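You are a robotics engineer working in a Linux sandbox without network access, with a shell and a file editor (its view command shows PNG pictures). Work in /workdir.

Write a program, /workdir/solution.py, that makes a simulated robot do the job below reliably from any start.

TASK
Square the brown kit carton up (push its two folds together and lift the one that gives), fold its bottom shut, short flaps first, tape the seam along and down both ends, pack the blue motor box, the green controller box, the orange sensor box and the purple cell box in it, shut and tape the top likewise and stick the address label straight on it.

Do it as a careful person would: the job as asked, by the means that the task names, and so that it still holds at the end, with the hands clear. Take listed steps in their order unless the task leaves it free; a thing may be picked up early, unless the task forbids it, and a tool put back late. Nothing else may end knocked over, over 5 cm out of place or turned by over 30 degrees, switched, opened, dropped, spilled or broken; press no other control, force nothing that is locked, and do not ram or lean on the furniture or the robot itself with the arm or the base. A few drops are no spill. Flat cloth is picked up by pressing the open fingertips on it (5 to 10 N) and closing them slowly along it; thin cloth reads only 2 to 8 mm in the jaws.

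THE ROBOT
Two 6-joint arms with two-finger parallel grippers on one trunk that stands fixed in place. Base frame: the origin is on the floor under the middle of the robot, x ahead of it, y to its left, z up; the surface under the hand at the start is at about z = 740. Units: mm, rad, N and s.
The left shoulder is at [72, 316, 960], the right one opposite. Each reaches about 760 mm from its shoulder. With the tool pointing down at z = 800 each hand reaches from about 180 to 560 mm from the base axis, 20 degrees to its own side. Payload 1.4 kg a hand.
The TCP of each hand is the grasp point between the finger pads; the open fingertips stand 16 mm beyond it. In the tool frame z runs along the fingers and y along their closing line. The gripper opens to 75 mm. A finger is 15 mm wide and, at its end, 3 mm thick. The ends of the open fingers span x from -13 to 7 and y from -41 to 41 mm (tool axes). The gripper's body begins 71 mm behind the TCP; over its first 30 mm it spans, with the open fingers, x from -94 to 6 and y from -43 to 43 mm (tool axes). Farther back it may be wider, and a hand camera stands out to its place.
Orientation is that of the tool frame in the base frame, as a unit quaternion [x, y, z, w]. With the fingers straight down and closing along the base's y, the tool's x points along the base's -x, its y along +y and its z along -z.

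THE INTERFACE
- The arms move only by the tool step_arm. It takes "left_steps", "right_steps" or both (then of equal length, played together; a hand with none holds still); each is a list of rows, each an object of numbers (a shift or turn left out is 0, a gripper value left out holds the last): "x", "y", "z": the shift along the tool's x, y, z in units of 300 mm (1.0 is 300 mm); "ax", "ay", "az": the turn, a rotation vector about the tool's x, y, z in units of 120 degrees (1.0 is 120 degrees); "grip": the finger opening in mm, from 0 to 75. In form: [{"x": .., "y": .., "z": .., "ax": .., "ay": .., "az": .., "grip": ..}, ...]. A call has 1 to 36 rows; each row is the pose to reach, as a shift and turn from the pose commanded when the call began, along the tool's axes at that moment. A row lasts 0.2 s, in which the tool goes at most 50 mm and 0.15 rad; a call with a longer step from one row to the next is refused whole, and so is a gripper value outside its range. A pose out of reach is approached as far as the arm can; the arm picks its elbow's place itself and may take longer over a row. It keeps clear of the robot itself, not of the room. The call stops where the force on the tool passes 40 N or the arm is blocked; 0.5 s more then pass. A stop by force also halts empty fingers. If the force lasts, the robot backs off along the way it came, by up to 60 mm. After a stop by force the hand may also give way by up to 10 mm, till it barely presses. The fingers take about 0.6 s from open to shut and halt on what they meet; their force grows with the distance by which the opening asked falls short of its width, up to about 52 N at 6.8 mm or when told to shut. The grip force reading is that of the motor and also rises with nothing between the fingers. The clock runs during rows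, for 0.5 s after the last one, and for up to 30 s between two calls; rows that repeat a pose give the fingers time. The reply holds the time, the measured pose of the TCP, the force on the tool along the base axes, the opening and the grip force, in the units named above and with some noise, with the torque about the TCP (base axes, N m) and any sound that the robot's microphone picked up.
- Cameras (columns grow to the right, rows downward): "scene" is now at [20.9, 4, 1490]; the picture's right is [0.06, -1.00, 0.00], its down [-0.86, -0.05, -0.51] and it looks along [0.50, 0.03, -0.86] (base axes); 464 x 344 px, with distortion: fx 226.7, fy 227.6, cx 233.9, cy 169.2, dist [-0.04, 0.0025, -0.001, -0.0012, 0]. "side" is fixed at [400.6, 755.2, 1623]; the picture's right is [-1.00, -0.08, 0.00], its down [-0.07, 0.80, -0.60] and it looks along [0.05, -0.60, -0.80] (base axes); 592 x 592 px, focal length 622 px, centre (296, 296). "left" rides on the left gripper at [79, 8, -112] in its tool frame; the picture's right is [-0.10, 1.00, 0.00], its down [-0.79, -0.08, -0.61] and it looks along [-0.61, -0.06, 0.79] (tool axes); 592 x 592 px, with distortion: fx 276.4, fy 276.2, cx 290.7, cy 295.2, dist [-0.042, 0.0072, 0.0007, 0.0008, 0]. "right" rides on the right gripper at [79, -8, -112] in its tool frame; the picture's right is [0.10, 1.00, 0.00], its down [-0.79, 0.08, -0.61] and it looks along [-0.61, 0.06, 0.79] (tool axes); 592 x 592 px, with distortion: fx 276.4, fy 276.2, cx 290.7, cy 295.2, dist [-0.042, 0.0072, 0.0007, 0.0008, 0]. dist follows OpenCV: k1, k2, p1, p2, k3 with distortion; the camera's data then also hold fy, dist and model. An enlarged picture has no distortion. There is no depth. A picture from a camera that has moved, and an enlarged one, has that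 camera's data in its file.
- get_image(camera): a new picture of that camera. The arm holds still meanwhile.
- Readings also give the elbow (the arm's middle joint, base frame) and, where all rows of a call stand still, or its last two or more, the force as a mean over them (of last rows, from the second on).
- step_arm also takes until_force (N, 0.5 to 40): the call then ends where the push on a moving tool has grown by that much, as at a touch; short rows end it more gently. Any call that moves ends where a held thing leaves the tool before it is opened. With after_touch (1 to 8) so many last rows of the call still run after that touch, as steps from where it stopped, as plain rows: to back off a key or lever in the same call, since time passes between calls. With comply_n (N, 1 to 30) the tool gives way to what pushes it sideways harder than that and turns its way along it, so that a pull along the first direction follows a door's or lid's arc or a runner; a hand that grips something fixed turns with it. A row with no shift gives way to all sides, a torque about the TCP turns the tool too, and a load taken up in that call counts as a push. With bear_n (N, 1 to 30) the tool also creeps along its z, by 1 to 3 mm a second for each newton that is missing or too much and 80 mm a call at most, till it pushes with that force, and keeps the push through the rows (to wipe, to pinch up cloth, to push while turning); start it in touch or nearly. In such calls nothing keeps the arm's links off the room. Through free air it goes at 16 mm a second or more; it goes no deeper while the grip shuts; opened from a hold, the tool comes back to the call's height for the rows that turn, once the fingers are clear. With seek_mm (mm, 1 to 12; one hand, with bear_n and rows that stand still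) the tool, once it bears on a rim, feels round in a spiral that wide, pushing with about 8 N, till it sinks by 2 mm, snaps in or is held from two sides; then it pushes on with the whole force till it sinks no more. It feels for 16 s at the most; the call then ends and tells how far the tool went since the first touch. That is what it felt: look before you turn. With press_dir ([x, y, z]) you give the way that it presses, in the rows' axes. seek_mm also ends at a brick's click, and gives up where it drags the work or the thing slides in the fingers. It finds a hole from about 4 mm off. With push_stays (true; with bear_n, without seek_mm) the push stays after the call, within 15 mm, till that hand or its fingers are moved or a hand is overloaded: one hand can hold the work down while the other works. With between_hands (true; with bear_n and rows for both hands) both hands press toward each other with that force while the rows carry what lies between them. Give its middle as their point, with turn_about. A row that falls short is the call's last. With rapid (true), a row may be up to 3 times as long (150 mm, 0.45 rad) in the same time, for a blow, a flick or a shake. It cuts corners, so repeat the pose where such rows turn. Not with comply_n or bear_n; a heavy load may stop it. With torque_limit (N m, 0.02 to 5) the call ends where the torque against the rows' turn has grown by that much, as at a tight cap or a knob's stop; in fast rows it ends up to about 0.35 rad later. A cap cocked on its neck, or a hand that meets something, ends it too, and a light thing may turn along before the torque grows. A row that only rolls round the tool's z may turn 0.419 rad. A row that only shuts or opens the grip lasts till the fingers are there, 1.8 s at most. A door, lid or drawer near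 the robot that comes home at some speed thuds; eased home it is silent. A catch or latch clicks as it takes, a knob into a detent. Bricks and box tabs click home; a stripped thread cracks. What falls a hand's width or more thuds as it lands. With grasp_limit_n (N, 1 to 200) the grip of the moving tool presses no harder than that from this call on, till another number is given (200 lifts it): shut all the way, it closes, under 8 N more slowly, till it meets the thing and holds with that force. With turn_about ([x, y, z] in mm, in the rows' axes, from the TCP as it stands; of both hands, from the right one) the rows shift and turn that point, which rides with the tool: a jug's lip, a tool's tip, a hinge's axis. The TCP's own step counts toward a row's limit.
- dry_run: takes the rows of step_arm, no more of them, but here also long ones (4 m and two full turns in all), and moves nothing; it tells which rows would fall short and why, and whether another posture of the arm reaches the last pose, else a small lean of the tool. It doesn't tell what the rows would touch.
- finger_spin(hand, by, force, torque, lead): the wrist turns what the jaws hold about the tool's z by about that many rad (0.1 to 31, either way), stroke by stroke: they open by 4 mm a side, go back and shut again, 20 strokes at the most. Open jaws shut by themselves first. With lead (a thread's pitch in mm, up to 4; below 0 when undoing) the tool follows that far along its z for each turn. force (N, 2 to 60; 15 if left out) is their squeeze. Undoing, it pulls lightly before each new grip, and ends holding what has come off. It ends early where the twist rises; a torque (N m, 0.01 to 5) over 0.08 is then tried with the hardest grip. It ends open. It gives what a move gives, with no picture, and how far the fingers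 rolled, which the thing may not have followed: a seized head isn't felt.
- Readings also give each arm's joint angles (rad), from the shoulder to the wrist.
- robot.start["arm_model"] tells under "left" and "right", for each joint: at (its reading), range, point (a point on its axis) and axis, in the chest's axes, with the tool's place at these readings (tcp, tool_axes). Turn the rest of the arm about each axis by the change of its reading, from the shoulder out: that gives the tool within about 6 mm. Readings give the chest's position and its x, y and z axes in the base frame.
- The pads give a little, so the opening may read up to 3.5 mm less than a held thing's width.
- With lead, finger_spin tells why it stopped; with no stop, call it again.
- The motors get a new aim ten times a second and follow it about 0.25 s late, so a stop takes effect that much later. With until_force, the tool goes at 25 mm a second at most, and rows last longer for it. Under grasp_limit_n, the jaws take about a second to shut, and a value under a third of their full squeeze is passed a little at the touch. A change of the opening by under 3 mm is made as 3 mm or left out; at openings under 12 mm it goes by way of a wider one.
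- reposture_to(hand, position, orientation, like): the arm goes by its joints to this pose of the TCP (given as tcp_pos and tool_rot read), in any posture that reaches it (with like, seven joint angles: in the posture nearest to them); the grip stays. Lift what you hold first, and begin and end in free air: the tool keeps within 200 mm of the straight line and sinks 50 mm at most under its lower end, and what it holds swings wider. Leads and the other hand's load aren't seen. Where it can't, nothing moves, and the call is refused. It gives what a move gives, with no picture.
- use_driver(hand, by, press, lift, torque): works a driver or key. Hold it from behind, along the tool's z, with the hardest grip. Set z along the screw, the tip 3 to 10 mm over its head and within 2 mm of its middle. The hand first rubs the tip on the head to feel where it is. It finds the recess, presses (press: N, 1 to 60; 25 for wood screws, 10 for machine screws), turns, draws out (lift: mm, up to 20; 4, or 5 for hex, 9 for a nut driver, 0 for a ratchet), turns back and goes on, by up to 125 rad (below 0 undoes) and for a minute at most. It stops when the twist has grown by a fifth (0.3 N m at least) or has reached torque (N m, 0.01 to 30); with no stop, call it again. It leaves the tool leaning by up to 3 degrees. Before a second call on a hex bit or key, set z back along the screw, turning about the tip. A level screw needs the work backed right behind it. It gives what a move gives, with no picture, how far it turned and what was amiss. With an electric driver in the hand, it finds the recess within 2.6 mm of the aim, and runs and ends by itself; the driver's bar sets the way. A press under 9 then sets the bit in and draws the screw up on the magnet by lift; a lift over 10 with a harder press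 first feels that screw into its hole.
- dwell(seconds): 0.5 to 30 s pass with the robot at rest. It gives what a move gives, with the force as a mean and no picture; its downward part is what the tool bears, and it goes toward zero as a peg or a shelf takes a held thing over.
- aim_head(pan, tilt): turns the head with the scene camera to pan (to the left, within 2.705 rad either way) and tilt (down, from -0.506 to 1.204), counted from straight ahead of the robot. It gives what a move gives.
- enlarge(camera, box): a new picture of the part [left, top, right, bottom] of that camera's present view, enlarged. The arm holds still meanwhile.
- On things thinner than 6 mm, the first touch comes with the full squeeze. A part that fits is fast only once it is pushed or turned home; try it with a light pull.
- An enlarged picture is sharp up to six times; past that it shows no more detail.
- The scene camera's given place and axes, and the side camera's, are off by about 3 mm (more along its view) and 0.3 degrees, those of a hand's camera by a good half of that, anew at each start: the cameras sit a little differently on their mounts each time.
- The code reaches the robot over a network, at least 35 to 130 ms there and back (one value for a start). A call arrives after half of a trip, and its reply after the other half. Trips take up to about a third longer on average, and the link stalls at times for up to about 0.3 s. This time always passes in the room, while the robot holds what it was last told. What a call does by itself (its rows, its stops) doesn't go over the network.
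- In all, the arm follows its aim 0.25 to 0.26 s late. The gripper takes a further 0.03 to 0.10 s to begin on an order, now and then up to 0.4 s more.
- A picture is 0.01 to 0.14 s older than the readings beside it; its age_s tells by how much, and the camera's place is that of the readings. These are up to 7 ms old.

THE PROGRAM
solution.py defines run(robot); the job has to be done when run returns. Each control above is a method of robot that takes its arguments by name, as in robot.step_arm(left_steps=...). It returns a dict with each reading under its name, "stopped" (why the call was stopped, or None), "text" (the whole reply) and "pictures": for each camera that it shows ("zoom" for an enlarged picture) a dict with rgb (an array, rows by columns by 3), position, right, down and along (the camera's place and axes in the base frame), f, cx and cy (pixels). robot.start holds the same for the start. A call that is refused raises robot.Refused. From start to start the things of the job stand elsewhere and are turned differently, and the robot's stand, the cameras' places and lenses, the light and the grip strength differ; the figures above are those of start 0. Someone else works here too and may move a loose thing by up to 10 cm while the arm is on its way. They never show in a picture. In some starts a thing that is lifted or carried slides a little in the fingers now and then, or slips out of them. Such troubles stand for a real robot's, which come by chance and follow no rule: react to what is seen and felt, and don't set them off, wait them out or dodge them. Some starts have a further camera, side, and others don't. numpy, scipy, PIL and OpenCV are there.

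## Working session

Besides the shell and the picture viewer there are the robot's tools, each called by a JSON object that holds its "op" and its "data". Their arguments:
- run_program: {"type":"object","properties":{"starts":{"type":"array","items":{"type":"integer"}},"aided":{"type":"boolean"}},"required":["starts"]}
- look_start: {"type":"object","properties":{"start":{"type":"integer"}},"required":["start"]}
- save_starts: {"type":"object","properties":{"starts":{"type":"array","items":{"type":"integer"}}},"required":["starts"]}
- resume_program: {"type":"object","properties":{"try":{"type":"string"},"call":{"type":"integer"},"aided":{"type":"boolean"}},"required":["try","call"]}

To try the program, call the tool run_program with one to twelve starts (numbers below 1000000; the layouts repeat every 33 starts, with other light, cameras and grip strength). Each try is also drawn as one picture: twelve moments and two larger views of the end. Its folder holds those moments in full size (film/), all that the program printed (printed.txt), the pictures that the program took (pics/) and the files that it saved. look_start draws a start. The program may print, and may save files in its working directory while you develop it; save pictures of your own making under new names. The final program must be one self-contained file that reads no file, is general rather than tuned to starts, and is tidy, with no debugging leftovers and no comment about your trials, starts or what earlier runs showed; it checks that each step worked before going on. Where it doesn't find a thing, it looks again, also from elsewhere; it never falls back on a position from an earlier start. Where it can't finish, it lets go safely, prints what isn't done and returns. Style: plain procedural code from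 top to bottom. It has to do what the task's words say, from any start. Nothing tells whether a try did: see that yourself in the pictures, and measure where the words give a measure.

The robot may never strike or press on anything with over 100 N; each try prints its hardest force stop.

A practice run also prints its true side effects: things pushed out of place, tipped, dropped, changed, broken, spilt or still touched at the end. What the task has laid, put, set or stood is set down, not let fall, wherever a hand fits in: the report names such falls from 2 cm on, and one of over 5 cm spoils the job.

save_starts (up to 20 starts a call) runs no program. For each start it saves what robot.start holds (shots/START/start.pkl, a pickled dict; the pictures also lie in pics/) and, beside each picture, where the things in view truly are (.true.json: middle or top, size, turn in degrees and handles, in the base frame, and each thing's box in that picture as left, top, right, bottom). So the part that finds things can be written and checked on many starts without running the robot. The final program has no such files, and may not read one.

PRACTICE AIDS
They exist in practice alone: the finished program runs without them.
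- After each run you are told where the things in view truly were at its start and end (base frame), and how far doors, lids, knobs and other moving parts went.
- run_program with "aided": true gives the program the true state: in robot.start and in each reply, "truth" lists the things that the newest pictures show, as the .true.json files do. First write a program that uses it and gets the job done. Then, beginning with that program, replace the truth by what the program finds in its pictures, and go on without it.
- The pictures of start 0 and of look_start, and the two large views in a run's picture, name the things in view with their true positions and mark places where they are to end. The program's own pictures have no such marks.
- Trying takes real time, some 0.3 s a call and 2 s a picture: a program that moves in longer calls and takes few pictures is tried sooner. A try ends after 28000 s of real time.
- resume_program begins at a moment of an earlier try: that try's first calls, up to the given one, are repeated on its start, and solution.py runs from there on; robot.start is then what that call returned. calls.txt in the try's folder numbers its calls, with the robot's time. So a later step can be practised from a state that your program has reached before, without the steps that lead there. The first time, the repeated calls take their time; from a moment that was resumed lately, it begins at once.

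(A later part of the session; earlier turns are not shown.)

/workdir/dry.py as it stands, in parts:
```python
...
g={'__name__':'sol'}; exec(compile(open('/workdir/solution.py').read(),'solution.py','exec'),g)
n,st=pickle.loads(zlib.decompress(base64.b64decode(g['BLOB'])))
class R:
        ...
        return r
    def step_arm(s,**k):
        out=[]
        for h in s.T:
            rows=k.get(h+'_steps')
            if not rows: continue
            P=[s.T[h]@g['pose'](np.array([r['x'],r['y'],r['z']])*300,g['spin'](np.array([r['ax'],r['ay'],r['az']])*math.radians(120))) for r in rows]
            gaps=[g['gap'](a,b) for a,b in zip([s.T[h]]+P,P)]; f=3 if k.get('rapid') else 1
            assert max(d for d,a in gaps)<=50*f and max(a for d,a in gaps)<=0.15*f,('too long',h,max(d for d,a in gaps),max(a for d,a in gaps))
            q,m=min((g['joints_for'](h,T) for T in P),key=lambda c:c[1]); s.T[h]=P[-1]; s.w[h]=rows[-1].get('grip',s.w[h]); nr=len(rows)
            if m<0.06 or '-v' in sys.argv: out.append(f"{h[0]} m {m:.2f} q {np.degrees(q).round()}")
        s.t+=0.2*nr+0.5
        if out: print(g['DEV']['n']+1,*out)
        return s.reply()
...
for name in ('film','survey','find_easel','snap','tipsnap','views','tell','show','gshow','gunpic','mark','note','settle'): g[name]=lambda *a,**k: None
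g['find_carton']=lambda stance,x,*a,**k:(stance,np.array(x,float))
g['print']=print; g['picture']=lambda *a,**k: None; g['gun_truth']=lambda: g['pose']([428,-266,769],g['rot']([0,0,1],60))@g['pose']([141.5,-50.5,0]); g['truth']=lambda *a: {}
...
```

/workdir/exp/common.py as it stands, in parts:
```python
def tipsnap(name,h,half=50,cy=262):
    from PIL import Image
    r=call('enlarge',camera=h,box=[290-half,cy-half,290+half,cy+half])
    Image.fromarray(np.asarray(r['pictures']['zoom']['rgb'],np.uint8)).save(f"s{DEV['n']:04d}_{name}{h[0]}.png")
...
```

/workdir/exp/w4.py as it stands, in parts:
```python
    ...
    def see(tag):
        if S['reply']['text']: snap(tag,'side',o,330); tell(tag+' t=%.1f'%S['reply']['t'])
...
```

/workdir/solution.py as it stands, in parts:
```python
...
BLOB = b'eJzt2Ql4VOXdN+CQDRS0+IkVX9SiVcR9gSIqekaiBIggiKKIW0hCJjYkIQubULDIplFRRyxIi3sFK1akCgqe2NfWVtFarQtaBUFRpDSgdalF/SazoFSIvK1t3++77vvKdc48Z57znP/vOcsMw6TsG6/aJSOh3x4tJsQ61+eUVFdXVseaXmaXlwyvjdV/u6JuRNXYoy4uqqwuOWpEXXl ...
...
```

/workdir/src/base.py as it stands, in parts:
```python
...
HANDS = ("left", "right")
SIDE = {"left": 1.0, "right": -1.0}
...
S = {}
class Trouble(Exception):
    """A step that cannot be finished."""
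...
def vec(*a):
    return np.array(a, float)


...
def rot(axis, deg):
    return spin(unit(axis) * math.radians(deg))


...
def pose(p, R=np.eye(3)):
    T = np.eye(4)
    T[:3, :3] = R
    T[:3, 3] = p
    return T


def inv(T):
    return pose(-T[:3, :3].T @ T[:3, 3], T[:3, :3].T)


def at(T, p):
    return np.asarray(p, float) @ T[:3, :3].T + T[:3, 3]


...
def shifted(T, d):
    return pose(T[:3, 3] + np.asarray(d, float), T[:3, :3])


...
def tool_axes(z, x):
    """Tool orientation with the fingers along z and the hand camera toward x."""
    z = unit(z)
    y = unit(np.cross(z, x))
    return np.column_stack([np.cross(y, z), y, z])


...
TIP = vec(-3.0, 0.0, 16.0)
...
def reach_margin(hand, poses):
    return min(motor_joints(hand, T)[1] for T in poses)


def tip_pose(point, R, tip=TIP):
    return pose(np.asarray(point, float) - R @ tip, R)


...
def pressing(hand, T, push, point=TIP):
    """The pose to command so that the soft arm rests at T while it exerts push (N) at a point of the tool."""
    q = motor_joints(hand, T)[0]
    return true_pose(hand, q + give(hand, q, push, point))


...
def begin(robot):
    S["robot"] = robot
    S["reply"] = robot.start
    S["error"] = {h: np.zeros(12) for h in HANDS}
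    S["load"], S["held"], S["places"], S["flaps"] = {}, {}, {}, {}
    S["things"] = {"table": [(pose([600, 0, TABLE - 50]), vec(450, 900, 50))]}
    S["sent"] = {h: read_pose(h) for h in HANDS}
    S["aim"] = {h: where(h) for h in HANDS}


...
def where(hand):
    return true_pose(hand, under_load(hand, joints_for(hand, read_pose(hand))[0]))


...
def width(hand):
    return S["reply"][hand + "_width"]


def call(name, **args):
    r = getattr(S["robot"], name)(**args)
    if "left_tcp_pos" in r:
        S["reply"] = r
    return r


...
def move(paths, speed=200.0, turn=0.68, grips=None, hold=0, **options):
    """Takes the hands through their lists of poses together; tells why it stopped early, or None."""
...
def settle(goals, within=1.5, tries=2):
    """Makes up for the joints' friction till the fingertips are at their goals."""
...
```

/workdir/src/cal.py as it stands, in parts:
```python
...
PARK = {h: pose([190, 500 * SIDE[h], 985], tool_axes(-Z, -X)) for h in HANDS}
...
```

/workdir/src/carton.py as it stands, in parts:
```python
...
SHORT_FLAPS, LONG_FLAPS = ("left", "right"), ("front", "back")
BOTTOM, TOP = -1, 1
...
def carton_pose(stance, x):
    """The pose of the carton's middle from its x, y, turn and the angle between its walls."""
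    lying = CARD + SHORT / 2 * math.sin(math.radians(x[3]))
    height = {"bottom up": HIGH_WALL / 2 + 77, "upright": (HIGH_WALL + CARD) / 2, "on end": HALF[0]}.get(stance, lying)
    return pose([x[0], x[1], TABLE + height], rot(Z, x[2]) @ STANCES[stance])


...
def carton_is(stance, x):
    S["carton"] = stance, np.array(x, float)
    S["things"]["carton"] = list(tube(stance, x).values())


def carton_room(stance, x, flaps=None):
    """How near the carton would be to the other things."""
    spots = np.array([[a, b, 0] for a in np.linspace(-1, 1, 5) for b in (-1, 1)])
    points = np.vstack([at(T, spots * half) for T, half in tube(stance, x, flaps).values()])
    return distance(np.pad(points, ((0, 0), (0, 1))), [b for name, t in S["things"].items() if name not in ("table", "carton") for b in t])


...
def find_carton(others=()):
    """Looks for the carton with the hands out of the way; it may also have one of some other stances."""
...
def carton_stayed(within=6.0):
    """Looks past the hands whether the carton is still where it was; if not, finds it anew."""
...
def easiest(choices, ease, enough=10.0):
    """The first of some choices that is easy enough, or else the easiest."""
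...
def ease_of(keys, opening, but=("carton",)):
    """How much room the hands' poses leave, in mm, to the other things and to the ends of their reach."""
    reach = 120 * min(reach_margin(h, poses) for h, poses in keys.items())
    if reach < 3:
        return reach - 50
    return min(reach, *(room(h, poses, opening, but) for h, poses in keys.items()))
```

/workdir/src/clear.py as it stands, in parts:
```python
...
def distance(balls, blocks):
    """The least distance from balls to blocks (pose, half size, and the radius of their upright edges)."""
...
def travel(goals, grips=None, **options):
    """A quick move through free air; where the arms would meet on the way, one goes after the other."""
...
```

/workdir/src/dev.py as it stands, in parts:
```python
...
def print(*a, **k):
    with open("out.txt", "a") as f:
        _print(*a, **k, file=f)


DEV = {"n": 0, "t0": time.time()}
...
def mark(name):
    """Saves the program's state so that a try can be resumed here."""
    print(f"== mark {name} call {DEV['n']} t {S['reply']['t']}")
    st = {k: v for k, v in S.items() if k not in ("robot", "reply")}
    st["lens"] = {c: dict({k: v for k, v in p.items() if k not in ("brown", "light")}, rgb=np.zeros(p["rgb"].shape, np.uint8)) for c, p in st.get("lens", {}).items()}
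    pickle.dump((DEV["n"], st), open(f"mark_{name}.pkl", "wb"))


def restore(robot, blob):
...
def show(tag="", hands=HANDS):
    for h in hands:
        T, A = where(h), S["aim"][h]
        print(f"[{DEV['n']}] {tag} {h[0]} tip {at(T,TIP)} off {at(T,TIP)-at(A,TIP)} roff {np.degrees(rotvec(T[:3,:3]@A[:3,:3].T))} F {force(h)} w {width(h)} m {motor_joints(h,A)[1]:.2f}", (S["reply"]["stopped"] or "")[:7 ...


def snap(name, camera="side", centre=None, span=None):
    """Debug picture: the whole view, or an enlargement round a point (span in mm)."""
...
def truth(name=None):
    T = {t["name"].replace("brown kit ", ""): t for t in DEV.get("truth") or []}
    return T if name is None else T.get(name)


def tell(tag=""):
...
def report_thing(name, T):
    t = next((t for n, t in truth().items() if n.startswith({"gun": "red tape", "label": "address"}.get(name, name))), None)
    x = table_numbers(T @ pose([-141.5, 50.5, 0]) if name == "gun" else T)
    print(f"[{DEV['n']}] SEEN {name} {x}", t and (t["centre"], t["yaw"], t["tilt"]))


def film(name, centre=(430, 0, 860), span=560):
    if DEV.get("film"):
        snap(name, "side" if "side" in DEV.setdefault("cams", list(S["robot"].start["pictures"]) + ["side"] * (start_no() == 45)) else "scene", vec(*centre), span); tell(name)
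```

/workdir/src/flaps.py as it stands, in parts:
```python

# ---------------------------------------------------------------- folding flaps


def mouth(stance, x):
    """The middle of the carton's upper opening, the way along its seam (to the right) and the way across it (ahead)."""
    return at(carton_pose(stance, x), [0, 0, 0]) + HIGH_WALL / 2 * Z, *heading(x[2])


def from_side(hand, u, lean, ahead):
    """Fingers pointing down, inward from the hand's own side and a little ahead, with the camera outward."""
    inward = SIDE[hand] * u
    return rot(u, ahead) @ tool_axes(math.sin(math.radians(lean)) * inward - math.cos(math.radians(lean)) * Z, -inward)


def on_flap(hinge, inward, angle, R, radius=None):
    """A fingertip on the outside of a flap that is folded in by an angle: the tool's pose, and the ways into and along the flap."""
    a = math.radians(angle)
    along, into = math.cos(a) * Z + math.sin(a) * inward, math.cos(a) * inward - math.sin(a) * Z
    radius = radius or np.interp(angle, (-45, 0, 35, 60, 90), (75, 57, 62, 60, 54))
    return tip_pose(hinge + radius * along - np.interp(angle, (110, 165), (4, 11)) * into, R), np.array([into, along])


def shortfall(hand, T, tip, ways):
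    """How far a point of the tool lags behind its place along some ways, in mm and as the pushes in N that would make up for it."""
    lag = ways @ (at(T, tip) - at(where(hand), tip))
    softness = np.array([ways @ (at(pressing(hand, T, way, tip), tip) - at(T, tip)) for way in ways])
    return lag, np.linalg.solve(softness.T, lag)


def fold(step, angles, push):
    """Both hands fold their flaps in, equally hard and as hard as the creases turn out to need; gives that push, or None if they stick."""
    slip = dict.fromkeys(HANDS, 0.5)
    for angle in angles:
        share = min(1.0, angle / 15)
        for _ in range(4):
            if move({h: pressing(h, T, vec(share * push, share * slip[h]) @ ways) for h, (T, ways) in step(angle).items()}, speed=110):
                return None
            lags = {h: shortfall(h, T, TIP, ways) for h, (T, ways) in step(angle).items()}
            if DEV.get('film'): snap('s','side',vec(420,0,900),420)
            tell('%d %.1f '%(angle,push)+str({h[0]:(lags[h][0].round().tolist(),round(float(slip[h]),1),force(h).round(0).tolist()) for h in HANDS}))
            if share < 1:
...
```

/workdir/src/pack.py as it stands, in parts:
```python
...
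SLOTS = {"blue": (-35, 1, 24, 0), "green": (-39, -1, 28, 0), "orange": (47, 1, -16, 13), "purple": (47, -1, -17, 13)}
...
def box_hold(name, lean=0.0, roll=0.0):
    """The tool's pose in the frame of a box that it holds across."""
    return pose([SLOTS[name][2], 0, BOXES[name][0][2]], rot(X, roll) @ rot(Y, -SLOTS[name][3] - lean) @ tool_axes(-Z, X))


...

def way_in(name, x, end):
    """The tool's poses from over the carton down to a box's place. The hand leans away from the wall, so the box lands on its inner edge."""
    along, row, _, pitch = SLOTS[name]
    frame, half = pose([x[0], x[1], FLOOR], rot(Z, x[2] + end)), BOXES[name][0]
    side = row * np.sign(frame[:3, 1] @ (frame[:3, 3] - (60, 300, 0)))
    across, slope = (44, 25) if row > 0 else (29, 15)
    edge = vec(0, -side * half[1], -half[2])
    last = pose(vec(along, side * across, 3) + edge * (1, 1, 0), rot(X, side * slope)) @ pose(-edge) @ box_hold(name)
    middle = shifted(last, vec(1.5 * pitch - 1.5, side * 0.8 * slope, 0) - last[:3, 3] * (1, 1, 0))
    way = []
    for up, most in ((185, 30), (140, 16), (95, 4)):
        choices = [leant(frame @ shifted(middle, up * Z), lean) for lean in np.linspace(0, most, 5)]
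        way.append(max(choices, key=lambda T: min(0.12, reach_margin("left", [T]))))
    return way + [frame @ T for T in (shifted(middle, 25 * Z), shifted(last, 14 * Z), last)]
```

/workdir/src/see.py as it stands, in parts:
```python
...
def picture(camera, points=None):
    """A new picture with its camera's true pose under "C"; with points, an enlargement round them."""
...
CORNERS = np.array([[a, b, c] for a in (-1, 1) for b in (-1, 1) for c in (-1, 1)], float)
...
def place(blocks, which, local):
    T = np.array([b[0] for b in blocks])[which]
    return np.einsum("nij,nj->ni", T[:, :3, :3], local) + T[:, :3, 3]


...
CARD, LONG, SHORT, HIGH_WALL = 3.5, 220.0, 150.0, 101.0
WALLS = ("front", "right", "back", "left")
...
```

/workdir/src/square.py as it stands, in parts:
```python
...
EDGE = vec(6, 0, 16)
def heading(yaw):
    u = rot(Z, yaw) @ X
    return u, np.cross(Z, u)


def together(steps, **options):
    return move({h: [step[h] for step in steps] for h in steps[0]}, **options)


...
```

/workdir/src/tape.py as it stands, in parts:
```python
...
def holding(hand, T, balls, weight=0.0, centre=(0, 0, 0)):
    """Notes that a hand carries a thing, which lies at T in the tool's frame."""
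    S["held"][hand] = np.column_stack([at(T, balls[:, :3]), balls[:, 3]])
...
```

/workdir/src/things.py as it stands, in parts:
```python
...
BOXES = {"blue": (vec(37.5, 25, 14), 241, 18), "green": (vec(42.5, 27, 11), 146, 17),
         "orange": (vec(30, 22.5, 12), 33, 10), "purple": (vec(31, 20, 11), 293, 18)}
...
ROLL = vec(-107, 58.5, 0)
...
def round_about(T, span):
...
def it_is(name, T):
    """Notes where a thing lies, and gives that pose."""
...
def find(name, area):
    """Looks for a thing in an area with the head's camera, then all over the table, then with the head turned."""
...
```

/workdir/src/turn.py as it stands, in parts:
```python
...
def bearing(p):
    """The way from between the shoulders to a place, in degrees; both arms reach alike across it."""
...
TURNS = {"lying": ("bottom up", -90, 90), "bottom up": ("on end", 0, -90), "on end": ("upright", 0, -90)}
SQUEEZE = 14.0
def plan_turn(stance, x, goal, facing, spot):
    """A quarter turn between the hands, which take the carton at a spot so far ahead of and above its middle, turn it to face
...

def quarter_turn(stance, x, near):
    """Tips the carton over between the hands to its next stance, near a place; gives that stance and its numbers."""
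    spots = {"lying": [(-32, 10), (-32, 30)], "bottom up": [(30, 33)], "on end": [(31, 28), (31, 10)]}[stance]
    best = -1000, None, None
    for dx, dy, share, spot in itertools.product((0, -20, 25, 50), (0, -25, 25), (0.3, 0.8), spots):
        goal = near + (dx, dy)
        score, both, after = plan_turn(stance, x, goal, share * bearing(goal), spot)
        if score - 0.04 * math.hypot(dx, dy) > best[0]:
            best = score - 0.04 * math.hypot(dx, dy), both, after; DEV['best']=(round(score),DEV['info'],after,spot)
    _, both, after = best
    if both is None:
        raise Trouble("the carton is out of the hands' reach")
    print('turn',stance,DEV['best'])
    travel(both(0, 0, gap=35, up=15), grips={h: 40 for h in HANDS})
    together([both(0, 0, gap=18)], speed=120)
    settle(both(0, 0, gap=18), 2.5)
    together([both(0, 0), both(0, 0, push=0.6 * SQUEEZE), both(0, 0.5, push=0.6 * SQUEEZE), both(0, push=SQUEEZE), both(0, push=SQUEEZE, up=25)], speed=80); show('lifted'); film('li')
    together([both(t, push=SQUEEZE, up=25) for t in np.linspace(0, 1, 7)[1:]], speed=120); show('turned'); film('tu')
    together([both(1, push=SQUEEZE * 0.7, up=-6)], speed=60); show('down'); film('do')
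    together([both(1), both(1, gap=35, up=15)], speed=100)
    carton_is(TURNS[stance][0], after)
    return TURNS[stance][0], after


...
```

```bash
cd /workdir && python3 - <<'E'
s=open('src/carton.py').read()
s=s.replace('''    """How near the carton would be to the other things."""
''','''    """How near the carton would be to the other things, and to slipping off the table."""
''').replace('''    return distance(np.pad(points, ((0, 0), (0, 1))), [b for name, t in S["things"].items() if name not in ("table", "carton") for b in t])
''','''    others = [b for name, t in S["things"].items() if name not in ("table", "carton") for b in t]
    return min(distance(np.pad(points, ((0, 0), (0, 1))), others), x[0] - S["edge"] - 45 - 45 * abs(math.sin(math.radians(x[2]))))
''')
open('src/carton.py','w').write(s)

s=open('src/turn.py').read()
a=s.index("def quarter_turn"); 
s=s[:a]+'''def quarter_turn(near):
    """Tips the carton over between the hands to its next stance, near a place."""
    stance, x = S["carton"]
    spots = {"lying": [(-32, 10), (-32, 30)], "bottom up": [(30, 33)], "on end": [(31, 28), (31, 10)]}[stance]
    best = -1000, None, None
    for dx, dy, share, spot in itertools.product((0, -20, 25, 50), (0, -25, 25), (0.3, 0.8), spots):
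        goal = near + (dx, dy)
        score, both, after = plan_turn(stance, x, goal, share * bearing(goal), spot)
        if score - 0.04 * math.hypot(dx, dy) > best[0]:
            best = score - 0.04 * math.hypot(dx, dy), both, after; DEV['best']=(round(score),DEV['info'],after,spot)
    _, both, after = best
    if both is None:
        raise Trouble("the carton is out of the hands' reach")
    print('turn',stance,DEV['best'])
    travel(both(0, 0, gap=35, up=15), grips={h: 40 for h in HANDS})
    if not carton_stayed(9):
        return
    together([both(0, 0, gap=18)], speed=120)
    settle(both(0, 0, gap=18), 2.5)
    together([both(0, 0), both(0, 0, push=0.6 * SQUEEZE), both(0, 0.5, push=0.6 * SQUEEZE), both(0, push=SQUEEZE), both(0, push=SQUEEZE, up=25)], speed=80); show('lifted'); film('li')
    together([both(t, push=SQUEEZE, up=25) for t in np.linspace(0, 1, 7)[1:]], speed=120); show('turned'); film('tu')
    together([both(1, push=SQUEEZE * 0.7, up=-6)], speed=60); show('down'); film('do')
    together([both(1), both(1, gap=35, up=15)], speed=100)
    carton_is(TURNS[stance][0], after)
    find_carton([stance])


def slide(goal):
    """Pinches a standing long flap near one end and slides the carton over the table with it."""
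    stance, x = S["carton"]

    def hold(side, end, lean, t):
        o, u, w = mouth(stance, x + t * (goal - x))
        return pose(o + side * (SHORT + CARD) / 2 * w + end * 60 * u + 54 * Z, rot(w, end * lean) @ tool_axes(-Z, end * u))

    def ease(choice):
        hand, *how = choice
        ways = [hold(*how, t) for t in np.linspace(0, 1, 5)]
        return min(40, ease_of({hand: ways + [shifted(T, 55 * Z) for T in ways[::4]]}, 50)) - abs(how[2] - 40) / 4

    score, (hand, *how) = easiest(itertools.product(HANDS, (-1, 1), (-1, 1), (40, 48, 20)), ease, 40)
    print('slide',x,goal,hand,how,score)
    if score < -20:
        if np.abs(goal - x).max() < 15:
            raise Trouble("the carton is out of the hands' reach")
        return slide((x + goal) / 2)
    first, last = hold(*how, 0), hold(*how, 1)
    travel({**PARK, hand: shifted(first, 55 * Z)}, grips={hand: 50})
    if not carton_stayed(10):
        return
    move({hand: first}, speed=120)
    settle({hand: first}, 3)
    move({}, grips={hand: 0}, grasp_limit_n=25); show('pinched',[hand])
    if width(hand) > 1:
        move({hand: [hold(*how, t) for t in np.linspace(0, 1, 7)[1:]]}, speed=110, turn=0.6)
        settle({hand: last}, 3); show('slid',[hand])
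        carton_is(stance, goal)
    move({}, grips={hand: 40})
    move({hand: shifted(S["aim"][hand], 55 * Z)})
    find_carton()


def bring_carton(ease, xs, yaws):
    """Slides the standing carton to the nearest place where a step is easy, if it isn't where it stands."""
    stance, x = S["carton"]

    def easy(x):
        free = carton_room(stance, x) - 5
        return free - 30 if free < -5 else min(free, ease(x))

    x = x - vec(0, 0, 180 * round((x[2] - yaws[0]) / 180), 0)
    carton_is(stance, x)
    places = sorted((vec(*p, x[3]) for p in itertools.product(xs, range(-80, 121, 20), yaws)),
                    key=lambda p: np.linalg.norm((p - x)[:2]) + 3 * abs(p[0] - xs[0]) + 5 * abs(p[2] - yaws[0]))
    if min(yaws) - 3 < x[2] < max(yaws) + 3 and easy(x) > 6:
        return
    best, goal = easiest(places, easy, 11)
    print('bring',x,goal,best)
    for _ in range(5):
        x = S["carton"][1]
        if np.abs((x - goal) * (1, 1, 2, 0)).max() < 25 and easy(x) > min(best - 5, 3):
            return
        slide(goal)
    if easy(S["carton"][1]) < -30:
        raise Trouble("I can't slide the carton to where I can work on it")
'''
open('src/turn.py','w').write(s)

open('src/flaps.py','w').write('''

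# ---------------------------------------------------------------- folding flaps

def mouth(stance, x):
    """The middle of the carton's upper opening, the way along its seam (to the right or ahead) and the way across it."""
    return at(carton_pose(stance, x), [0, 0, 0]) + HIGH_WALL / 2 * Z, *heading(x[2])


def from_side(hand, u, lean, ahead):
    """Fingers pointing down, inward from the hand's own side and a little ahead, with the camera outward."""
    inward = SIDE[hand] * u
    return rot(u, ahead) @ tool_axes(math.sin(math.radians(lean)) * inward - math.cos(math.radians(lean)) * Z, -inward)


def on_flap(hinge, inward, angle, R, radius=None):
    """A fingertip on the outside of a flap that is folded in by an angle: the tool's pose, and the ways into and along the flap."""
    a = math.radians(angle)
    along, into = math.cos(a) * Z + math.sin(a) * inward, math.cos(a) * inward - math.sin(a) * Z
    radius = radius or np.interp(angle, (-45, 0, 35, 60, 90), (75, 57, 62, 60, 54))
    return tip_pose(hinge + radius * along - np.interp(angle, (110, 165), (4, 11)) * into, R), np.array([into, along])


def on_short_flaps(o, u, w, angle):
    return {h: on_flap(o - SIDE[h] * (LONG + CARD) / 2 * u - CARD * Z + 12 * w, SIDE[h] * u, angle,
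                       from_side(h, u, np.interp(angle, (110, 165), (30, 11)), 12)) for h in HANDS}


def on_long_flaps(o, u, w, angle):
    R = {"left": rot(Z, 25) @ from_side("left", -w, 55, 0), "right": from_side("right", -w, 50, 0)}
    return {h: on_flap(o - 10 * u + SIDE[h] * (SHORT + CARD) / 2 * w, -SIDE[h] * w, angle, R[h]) for h in HANDS}


def pushing(step, push=0.0, up=0.0):
    return {h: pressing(h, shifted(T, up * Z), push * ways[0]) for h, (T, ways) in step.items()}


def shortfall(hand, T, tip, ways):
    """How far a point of the tool lags behind its place along some ways, in mm and as the pushes in N that would make up for it."""
    lag = ways @ (at(T, tip) - at(where(hand), tip))
    softness = np.array([ways @ (at(pressing(hand, T, way, tip), tip) - at(T, tip)) for way in ways])
    return lag, np.linalg.solve(softness.T, lag)


def fold(step, angles, push):
    """Both hands fold their flaps in, equally hard and as hard as the creases turn out to need; gives that push, or None if they stick."""
    slip = dict.fromkeys(HANDS, 0.5)
    for angle in angles:
        share = min(1.0, angle / 15)
        for _ in range(4):
            if move({h: pressing(h, T, vec(share * push, share * slip[h]) @ ways) for h, (T, ways) in step(angle).items()}, speed=110):
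                return None
            lags = {h: shortfall(h, T, TIP, ways) for h, (T, ways) in step(angle).items()}
            if DEV.get('film')==2: snap('s','side',vec(420,0,900),420)
            tell('%d %.1f '%(angle,push)+str({h[0]:(lags[h][0].round().tolist(),round(float(slip[h]),1)) for h in HANDS}))
            if share < 1:
                break
            if push == 13 and sum(lag[0] for lag, _ in lags.values()) > 22:
                return None
            push = float(np.clip(push + 0.4 * sum(need[0] for _, need in lags.values()), 3, 13))
            slip = {h: np.clip(slip[h] + 0.6 * lags[h][1][1], -2, 3) for h in HANDS}
            if max(lag.max() for lag, _ in lags.values()) < (8 if angle < 80 else 12):
                break
    return push


def back_off():
    """Takes the hands off whatever they press on, back along the fingers and up."""
    now = {h: where(h) for h in HANDS}
    move(now, speed=120)
    for h, T in now.items():
        away = [shifted(T, d) for d in (45 * Z - 35 * T[:3, 2], 25 * Z - 25 * T[:3, 2], 30 * Z, -30 * T[:3, 2], 0 * Z)]
        now[h] = easiest(away, lambda T: reach_margin(h, [T]), 0.02)[1]
    move(now, speed=120)


def short_flaps_ease(stance, x):
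    steps = [pushing(on_short_flaps(*mouth(stance, x), angle), *how) for angle, *how in ((-35, 0, 50), (20, 7), (86, 7), (150, 6), (60, 0, 70))]
    return ease_of({h: [step[h] for step in steps] for h in HANDS}, 40)


def fold_short_flaps(end, seconds):
    """Folds both short flaps well past level and holds them there, so that they spring back to level. Tells whether they went in."""
    stance = S["carton"][0]
    bring_carton(lambda x: short_flaps_ease(stance, x), (410, 390, 430, 370, 450), (-90, -80, -100, -110))
    frame = mouth(*S["carton"])

    def step(angle):
        return on_short_flaps(*frame, angle)

    travel(pushing(step(-35), 0, 50), grips={h: 40 for h in HANDS})
    if not carton_stayed():
        return False
    together([pushing(step(-35)), pushing(step(-12))], speed=100)
    push = fold(step, (6, 20, 35, 50), 5.5)
    if push:
        move({}, grips={h: 0 for h in HANDS})
        push = fold(step, (68, 86, 105, 125), push)
    if push:
        together([pushing(step(angle), push) for angle in (138, 150)], speed=110); film('deep')
        call("dwell", seconds=seconds)
        together([pushing(step(138)), pushing(step(120)), pushing(step(95)), pushing(step(60), 0, 20), pushing(step(60), 0, 70)], speed=120)
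        S["flaps"].update({(wall, end): 92 for wall in SHORT_FLAPS})
    else:
        back_off()
    find_carton(); film('short')
    return bool(push)


def finger_across(o, u, w, beyond, push, up=0.0, along=-45.0):
    """The left fingers lying nearly flat over the left long flap, their tips so far beyond the seam."""
    T = tip_pose(o + along * u - beyond * w + (2 + up) * Z, rot(Z, 25) @ from_side("left", -w, 70, 0), EDGE)
    return pressing("left", T, -push * Z, EDGE)


def long_flaps_ease(stance, x):
    frame = mouth(stance, x)
    steps = [pushing(on_long_flaps(*frame, angle), *how) for angle, *how in ((-28, 0, 40), (-10,), (18, 10), (90, 10))]
    keys = {h: [step[h] for step in steps] for h in HANDS}
    keys["left"] += [finger_across(*frame, 20, 24), finger_across(*frame, -48, 24, 0, 10)]
    return ease_of(keys, 70)


def fold_long_flaps(end):
    """Folds both long flaps down; the left fingers end across the seam and hold them there. Tells whether that worked."""
    o, u, w = mouth(*S["carton"])

    def step(angle):
        return on_long_flaps(o, u, w, angle)

    together([pushing(step(-28)), pushing(step(-10))], speed=100)
    if not fold(step, (6, 18, 30, 43, 58, 74, 90), 7.8):
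        back_off()
        return False
    aside = on_flap(o + 45 * u - (SHORT + CARD) / 2 * w, w, 90, step(90)["right"][0][:3, :3], 48)[0]
    move({"left": finger_across(o, u, w, -28, 12), "right": pressing("right", aside, -14 * Z)}, speed=80); show('aside')
    move({"left": [finger_across(o, u, w, -14, 6, 9), finger_across(o, u, w, 20, 4, 16), finger_across(o, u, w, 20, 17)]}, speed=80); show('both')
    T = where("right")
    move({"right": [T, shifted(T, 25 * Z - 25 * w), shifted(T, 70 * Z - 110 * w)]}, speed=150)
    S["flaps"].update({(wall, end): 90 for wall in WALLS})
    carton_is(*S["carton"])
    return True
''')

s=open('src/pack.py').read()
s+='''

def packing_ease(x):
    return min(120 * reach_margin("left", way_in(name, x)) for name in SLOTS)


def look_closely(hand, name):
    """Looks at a thing with the camera of the hand that hovers over it, or else with the head's; tells how far it is from where it was."""
    before = S["places"][name]
    middle = before @ pose(ROLL - (35, 0, 0)) if name == "gun" else before
    T = see(name, picture(hand), round_about(middle, 150))
    if T is None:
        T = find(name, round_about(middle, 200))
    report_thing(name, T)
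    if name in BOXES and T[:3, 0] @ before[:3, 0] < 0:
        T = T @ pose(0 * Z, rot(Z, 180))
    return np.linalg.norm(at(it_is(name, T), 50 * np.eye(3)) - at(before, 50 * np.eye(3)), axis=1).max()


def pick_box(name):
    """Takes a box across with the left hand and lifts it; tells whether the hand holds it."""
    half = BOXES[name][0]

    def ease(how):
        T = S["places"][name] @ pose(0 * Z, rot(Z, how[0])) @ box_hold(name, *how[1:])
        return ease_of({"left": [T, shifted(T, 60 * Z)]}, 75, (name, "table"))

    tilts = sorted(itertools.product((0, -8, 8, -16, 16, -24, 24), (0, -7, 7, -14, 14, -21, 21)), key=lambda t: math.hypot(t[0], 1.5 * t[1]))
    score, (turn, lean, roll) = easiest([(turn, *tilt) for tilt in tilts for turn in (0, 180)], ease, 7)
    print('pick',name,turn,lean,roll,score)
    if score < -20:
        raise Trouble(f"the {name} box is out of reach")
    hold = pose(0 * Z, rot(Z, turn)) @ box_hold(name, lean, roll)
    travel({"left": shifted(S["places"][name] @ hold, 60 * Z), "right": PARK["right"]}, grips={"left": 75}, hold=1)
    if look_closely("left", name) > 18:
        return False
    T = S["places"][name] @ hold
    move({"left": [shifted(T, 30 * Z), T]}, speed=100)
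    settle({"left": T}); show('at',['left'])
    if where("left")[2, 3] < T[2, 3] + 6:
        move({}, grips={"left": 0}, grasp_limit_n=18); show('gripped',['left'])
    if abs(width("left") - 2 * half[1]) > 6:
        move({}, grips={"left": 75})
        move({"left": shifted(T, 60 * Z)})
        return False
    del S["things"][name]
    holding("left", inv(hold), np.pad(CORNERS * half, ((0, 0), (0, 1))), 0.8)
    move({"left": shifted(T, 60 * Z)}, speed=120); film('lifted',T[:3,3],300)
    return True


def pack_box(name):
    """Puts a box into the carton; tells whether it is in."""
    thick = 2 * BOXES[name][0][1]
    if not pick_box(name):
        return False
    for _ in range(3):
        way = way_in(name, S["carton"][1])
        if width("left") < thick - 6 or travel({"left": way[0]}) or carton_stayed(4):
            break
    if width("left") > thick - 6:
        move({"left": way[1:3]}, speed=100)
        settle({"left": way[2]}); show('entering',['left']); film('entering',way[2][:3,3],380)
        move({"left": way[3:]}, speed=80)
        settle({"left": way[-1]}); show('in',['left']); film('in',way[-1][:3,3]+60*Z,380); tipsnap('in','left',290,290)
    packed = width("left") > thick - 6
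    S["held"], S["load"] = {}, {}
    move({}, grips={"left": thick + 8})
    if packed:
        move({"left": way[-2::-1]}, speed=130); tipsnap('out','left',290,290); print([(n[:5],t['centre'],t['yaw'],t['tilt']) for n,t in truth().items() if n.endswith(' box')], way[-1]@inv(box_hold(name))[:,3])
    return packed


def pack():
    for name in SLOTS:
        for attempt in range(6):
            bring_carton(packing_ease, (400, 380, 420, 360, 440), (-105, -112, -120, -98))
            if pack_box(name):
                break
            if attempt or name not in S["things"]:
                find(name, round_about(S["places"][name], 250))
        else:
            raise Trouble(f"I can't get the {name} box into the carton")
        mark(name)
        find_carton()
'''
s=s.replace("def way_in(name, x, end):","def way_in(name, x):").replace("rot(Z, x[2] + end)","rot(Z, x[2])")
open('src/pack.py','w').write(s)
s=open('src/base.py').read()
s=s.replace('''    S["load"], S["held"], S["places"], S["flaps"] = {}, {}, {}, {}
''','''    S["load"], S["held"], S["places"], S["flaps"] = {}, {}, {}, {}
    S["edge"] = 150
''')
open('src/base.py','w').write(s)
s=open('dry.py').read()
s=s.replace("g['find_carton']=lambda stance,x,*a,**k:(stance,np.array(x,float))","g['find_carton']=lambda *a,**k:g['travel'](g['PARK']); g['carton_stayed']=lambda *a:True; g['look_closely']=lambda *a:0; g['find']=lambda n,a:g['it_is'](n,g['S']['places'][n])")
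s=s.replace("s.w[h]=rows[-1].get('grip',s.w[h]); nr=len(rows)","s.w[h]=rows[-1].get('grip',s.w[h]); nr=len(rows)\n            if s.w[h]==0 and 'grasp_limit_n' in k: s.w[h]=s.held(h)")
s=s.replace("    def step_arm(s,**k):","""    def held(s,h):
        p=s.T[h][:3,3]; P=g['S']['places']
        for n,(half,*_) in g['BOXES'].items():
            if n in g['S']['things'] and np.linalg.norm(P[n][:3,3]-p)<45: return 2*half[1]-1
        return 22 if p[2]<790 else 3
    def step_arm(s,**k):""")
open('dry.py','w').write(s)
E
cat > exp/w5.py <<'E'
def run(robot):
    restore(robot,BLOB); carton_is('upright',S['x']); S['edge']=270; DEV['film']=True
    pack(); mark('packed')
    fold_short_flaps(TOP,10); mark('short')
E
./mk.py exp/w5.py 075 upright && time ./dry.py
```

```text
resume 075_start45 call 263
bring [ 462.3   94.6 -176.5   90. ] [ 400.  100. -105.   90.] 17.718721742051862
slide [ 462.3   94.6 -176.5   90. ] [ 400.  100. -105.   90.] right [1, 1, 40] 40.0
pick blue 180 0 0 27.316692595181703
[] [443.6 124.6 773.3   1. ]
pick green 180 0 0 45.51201166715895
[] [385.7 144.2 767.6   1. ]
pick orange 180 0 0 28.823761929154948
[] [423.4  45.1 770.4   1. ]
pick purple 180 0 0 45.027754120629936
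[] [363.2  61.2 765.8   1. ]
dry ok, t 120
real	0m4.270s
user	0m4.347s
sys	0m0.076s
```

```bash
cd /workdir && wc -l src/*.py solution.py && cat exp/w5.py && ls runs | tail -5
```

```text
   292 src/base.py
   122 src/cal.py
   131 src/carton.py
    82 src/clear.py
   144 src/dev.py
   142 src/flaps.py
   119 src/pack.py
   219 src/see.py
    96 src/square.py
    72 src/tape.py
   160 src/things.py
   146 src/turn.py
  1777 solution.py
  3502 total
def run(robot):
    restore(robot,BLOB); carton_is('upright',S['x']); S['edge']=270; DEV['film']=True
    pack(); mark('packed')
    fold_short_flaps(TOP,10); mark('short')
073_start131
074_start45
075_start45
076_start45
077_start45
```

{"op": "resume_program", "data": {"try": "075_start45", "call": 263, "aided": true}}

```text
start 45: the program ran to its end; ended at 539 s after 120 calls; force stops 0; side effects: none; picture: runs/078_start45/film.png
truly, at the start (base frame, mm): brown kit carton middle [479.0, 34.0, 742.0], turned -90.0 degrees; blue motor box middle [431.0, 501.0, 762.0], turned -42.0 degrees; brown kit carton inside top [435.0, 34.0, 818.0], turned -90.0 degrees; green controller box middle [499.0, 429.0, 759.0], turned -49.0 degrees; orange sensor box middle [354.0, 425.0, 760.0], turned -51.0 degrees; purple cell box middle [424.0, 353.0, 759.0], turned -40.0 degrees; address label middle [529.0, -450.0, 815.0], turned -90.0 degrees; red tape gun middle [476.0, -295.0, 769.0], turned 0.0 degrees; label feeder middle [555.0, -450.0, 777.0], turned -90.0 degrees; brown kit carton right bottom flap middle [394.0, -151.0, 744.0], turned to -0.0 degrees (shut 90.0, open 0.0); order board middle [425.0, 425.0, 744.0], turned -45.0 degrees; brown kit carton back bottom flap middle [390.0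, -116.0, 751.0], turned to 0.0 degrees (shut 90.0, open 0.0); brown kit carton right wall middle [479.0, -151.0, 744.0], turned to 2.0 degrees (shut 90.0, open 0.0); brown kit carton back wall middle [479.0, -116.0, 751.0], turned to 178.0 degrees (shut 90.0, open 0.0); brown kit carton back top flap middle [568.0, -116.0, 751.0], turned to 0.0 degrees (shut 90.0, open 0.0)
truly, at the end (base frame, mm): brown kit carton middle [481.0, 73.0, 792.0], turned -104.0 degrees; blue motor box middle [458.0, 104.0, 761.0], turned -17.0 degrees; green controller box middle [404.0, 118.0, 758.0], turned -16.0 degrees; orange sensor box middle [443.0, 30.0, 759.0], turned -12.0 degrees; purple cell box middle [399.0, 46.0, 768.0], turned -6.0 degrees; address label middle [529.0, -450.0, 815.0], turned -90.0 degrees; order board middle [425.0, 425.0, 744.0], turned -45.0 degrees; red tape gun middle [426.0, -271.0, 769.0], turned 61.0 degrees; label feeder middle [555.0, -450.0, 777.0], turned -90.0 degrees; brown kit carton left wall middle [434.0, 197.0, 792.0], turned to 87.5 degrees (shut 90.0, open 0.0); brown kit carton back top flap middle [331.0, 105.0, 881.0], turned to 0.7 degrees (shut 90.0, open 0.0); brown kit carton left top flap middle [426.0, 160.0, 835.0], turned to 95.9 degrees (shut 90.0, open 0.0)
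truly, parts that move: brown kit carton right bottom flap turns from 90 (shut) to 0 (open) degrees: -0 at the start, -0 to 98.8 on the way, 89.9 at the end; brown kit carton back bottom flap turns from 90 (shut) to 0 (open) degrees: 0 at the start, 0 to 90.5 on the way, 90.2 at the end; brown kit carton right wall turns from 90 (shut) to 0 (open) degrees: 2 at the start, 2 to 87.5 on the way, 87.5 at the end; brown kit carton back wall turns from 90 (shut) to 0 (open) degrees: 178 at the start, 92.5 to 178 on the way, 92.5 at the end; brown kit carton back top flap turns from 90 (shut) to 0 (open) degrees: 0 at the start, 0 to 1 on the way, 0.7 at the end; brown kit carton front top flap turns from 90 (shut) to 0 (open) degrees: 0.8 at the start, -3 to 1.4 on the way, -1.3 at the end; brown kit carton front bottom flap turns from 90 (shut) to 0 (open) degrees: 90.6 at the start, 90.2 to 90.6 on the way, 90.2 at the end; brown kit carton right top flap turns from 90 (shut) to 0 (open) degrees: 0.9 at the start, 0.9 to 152.2 on the way, 92.3 at the end
```

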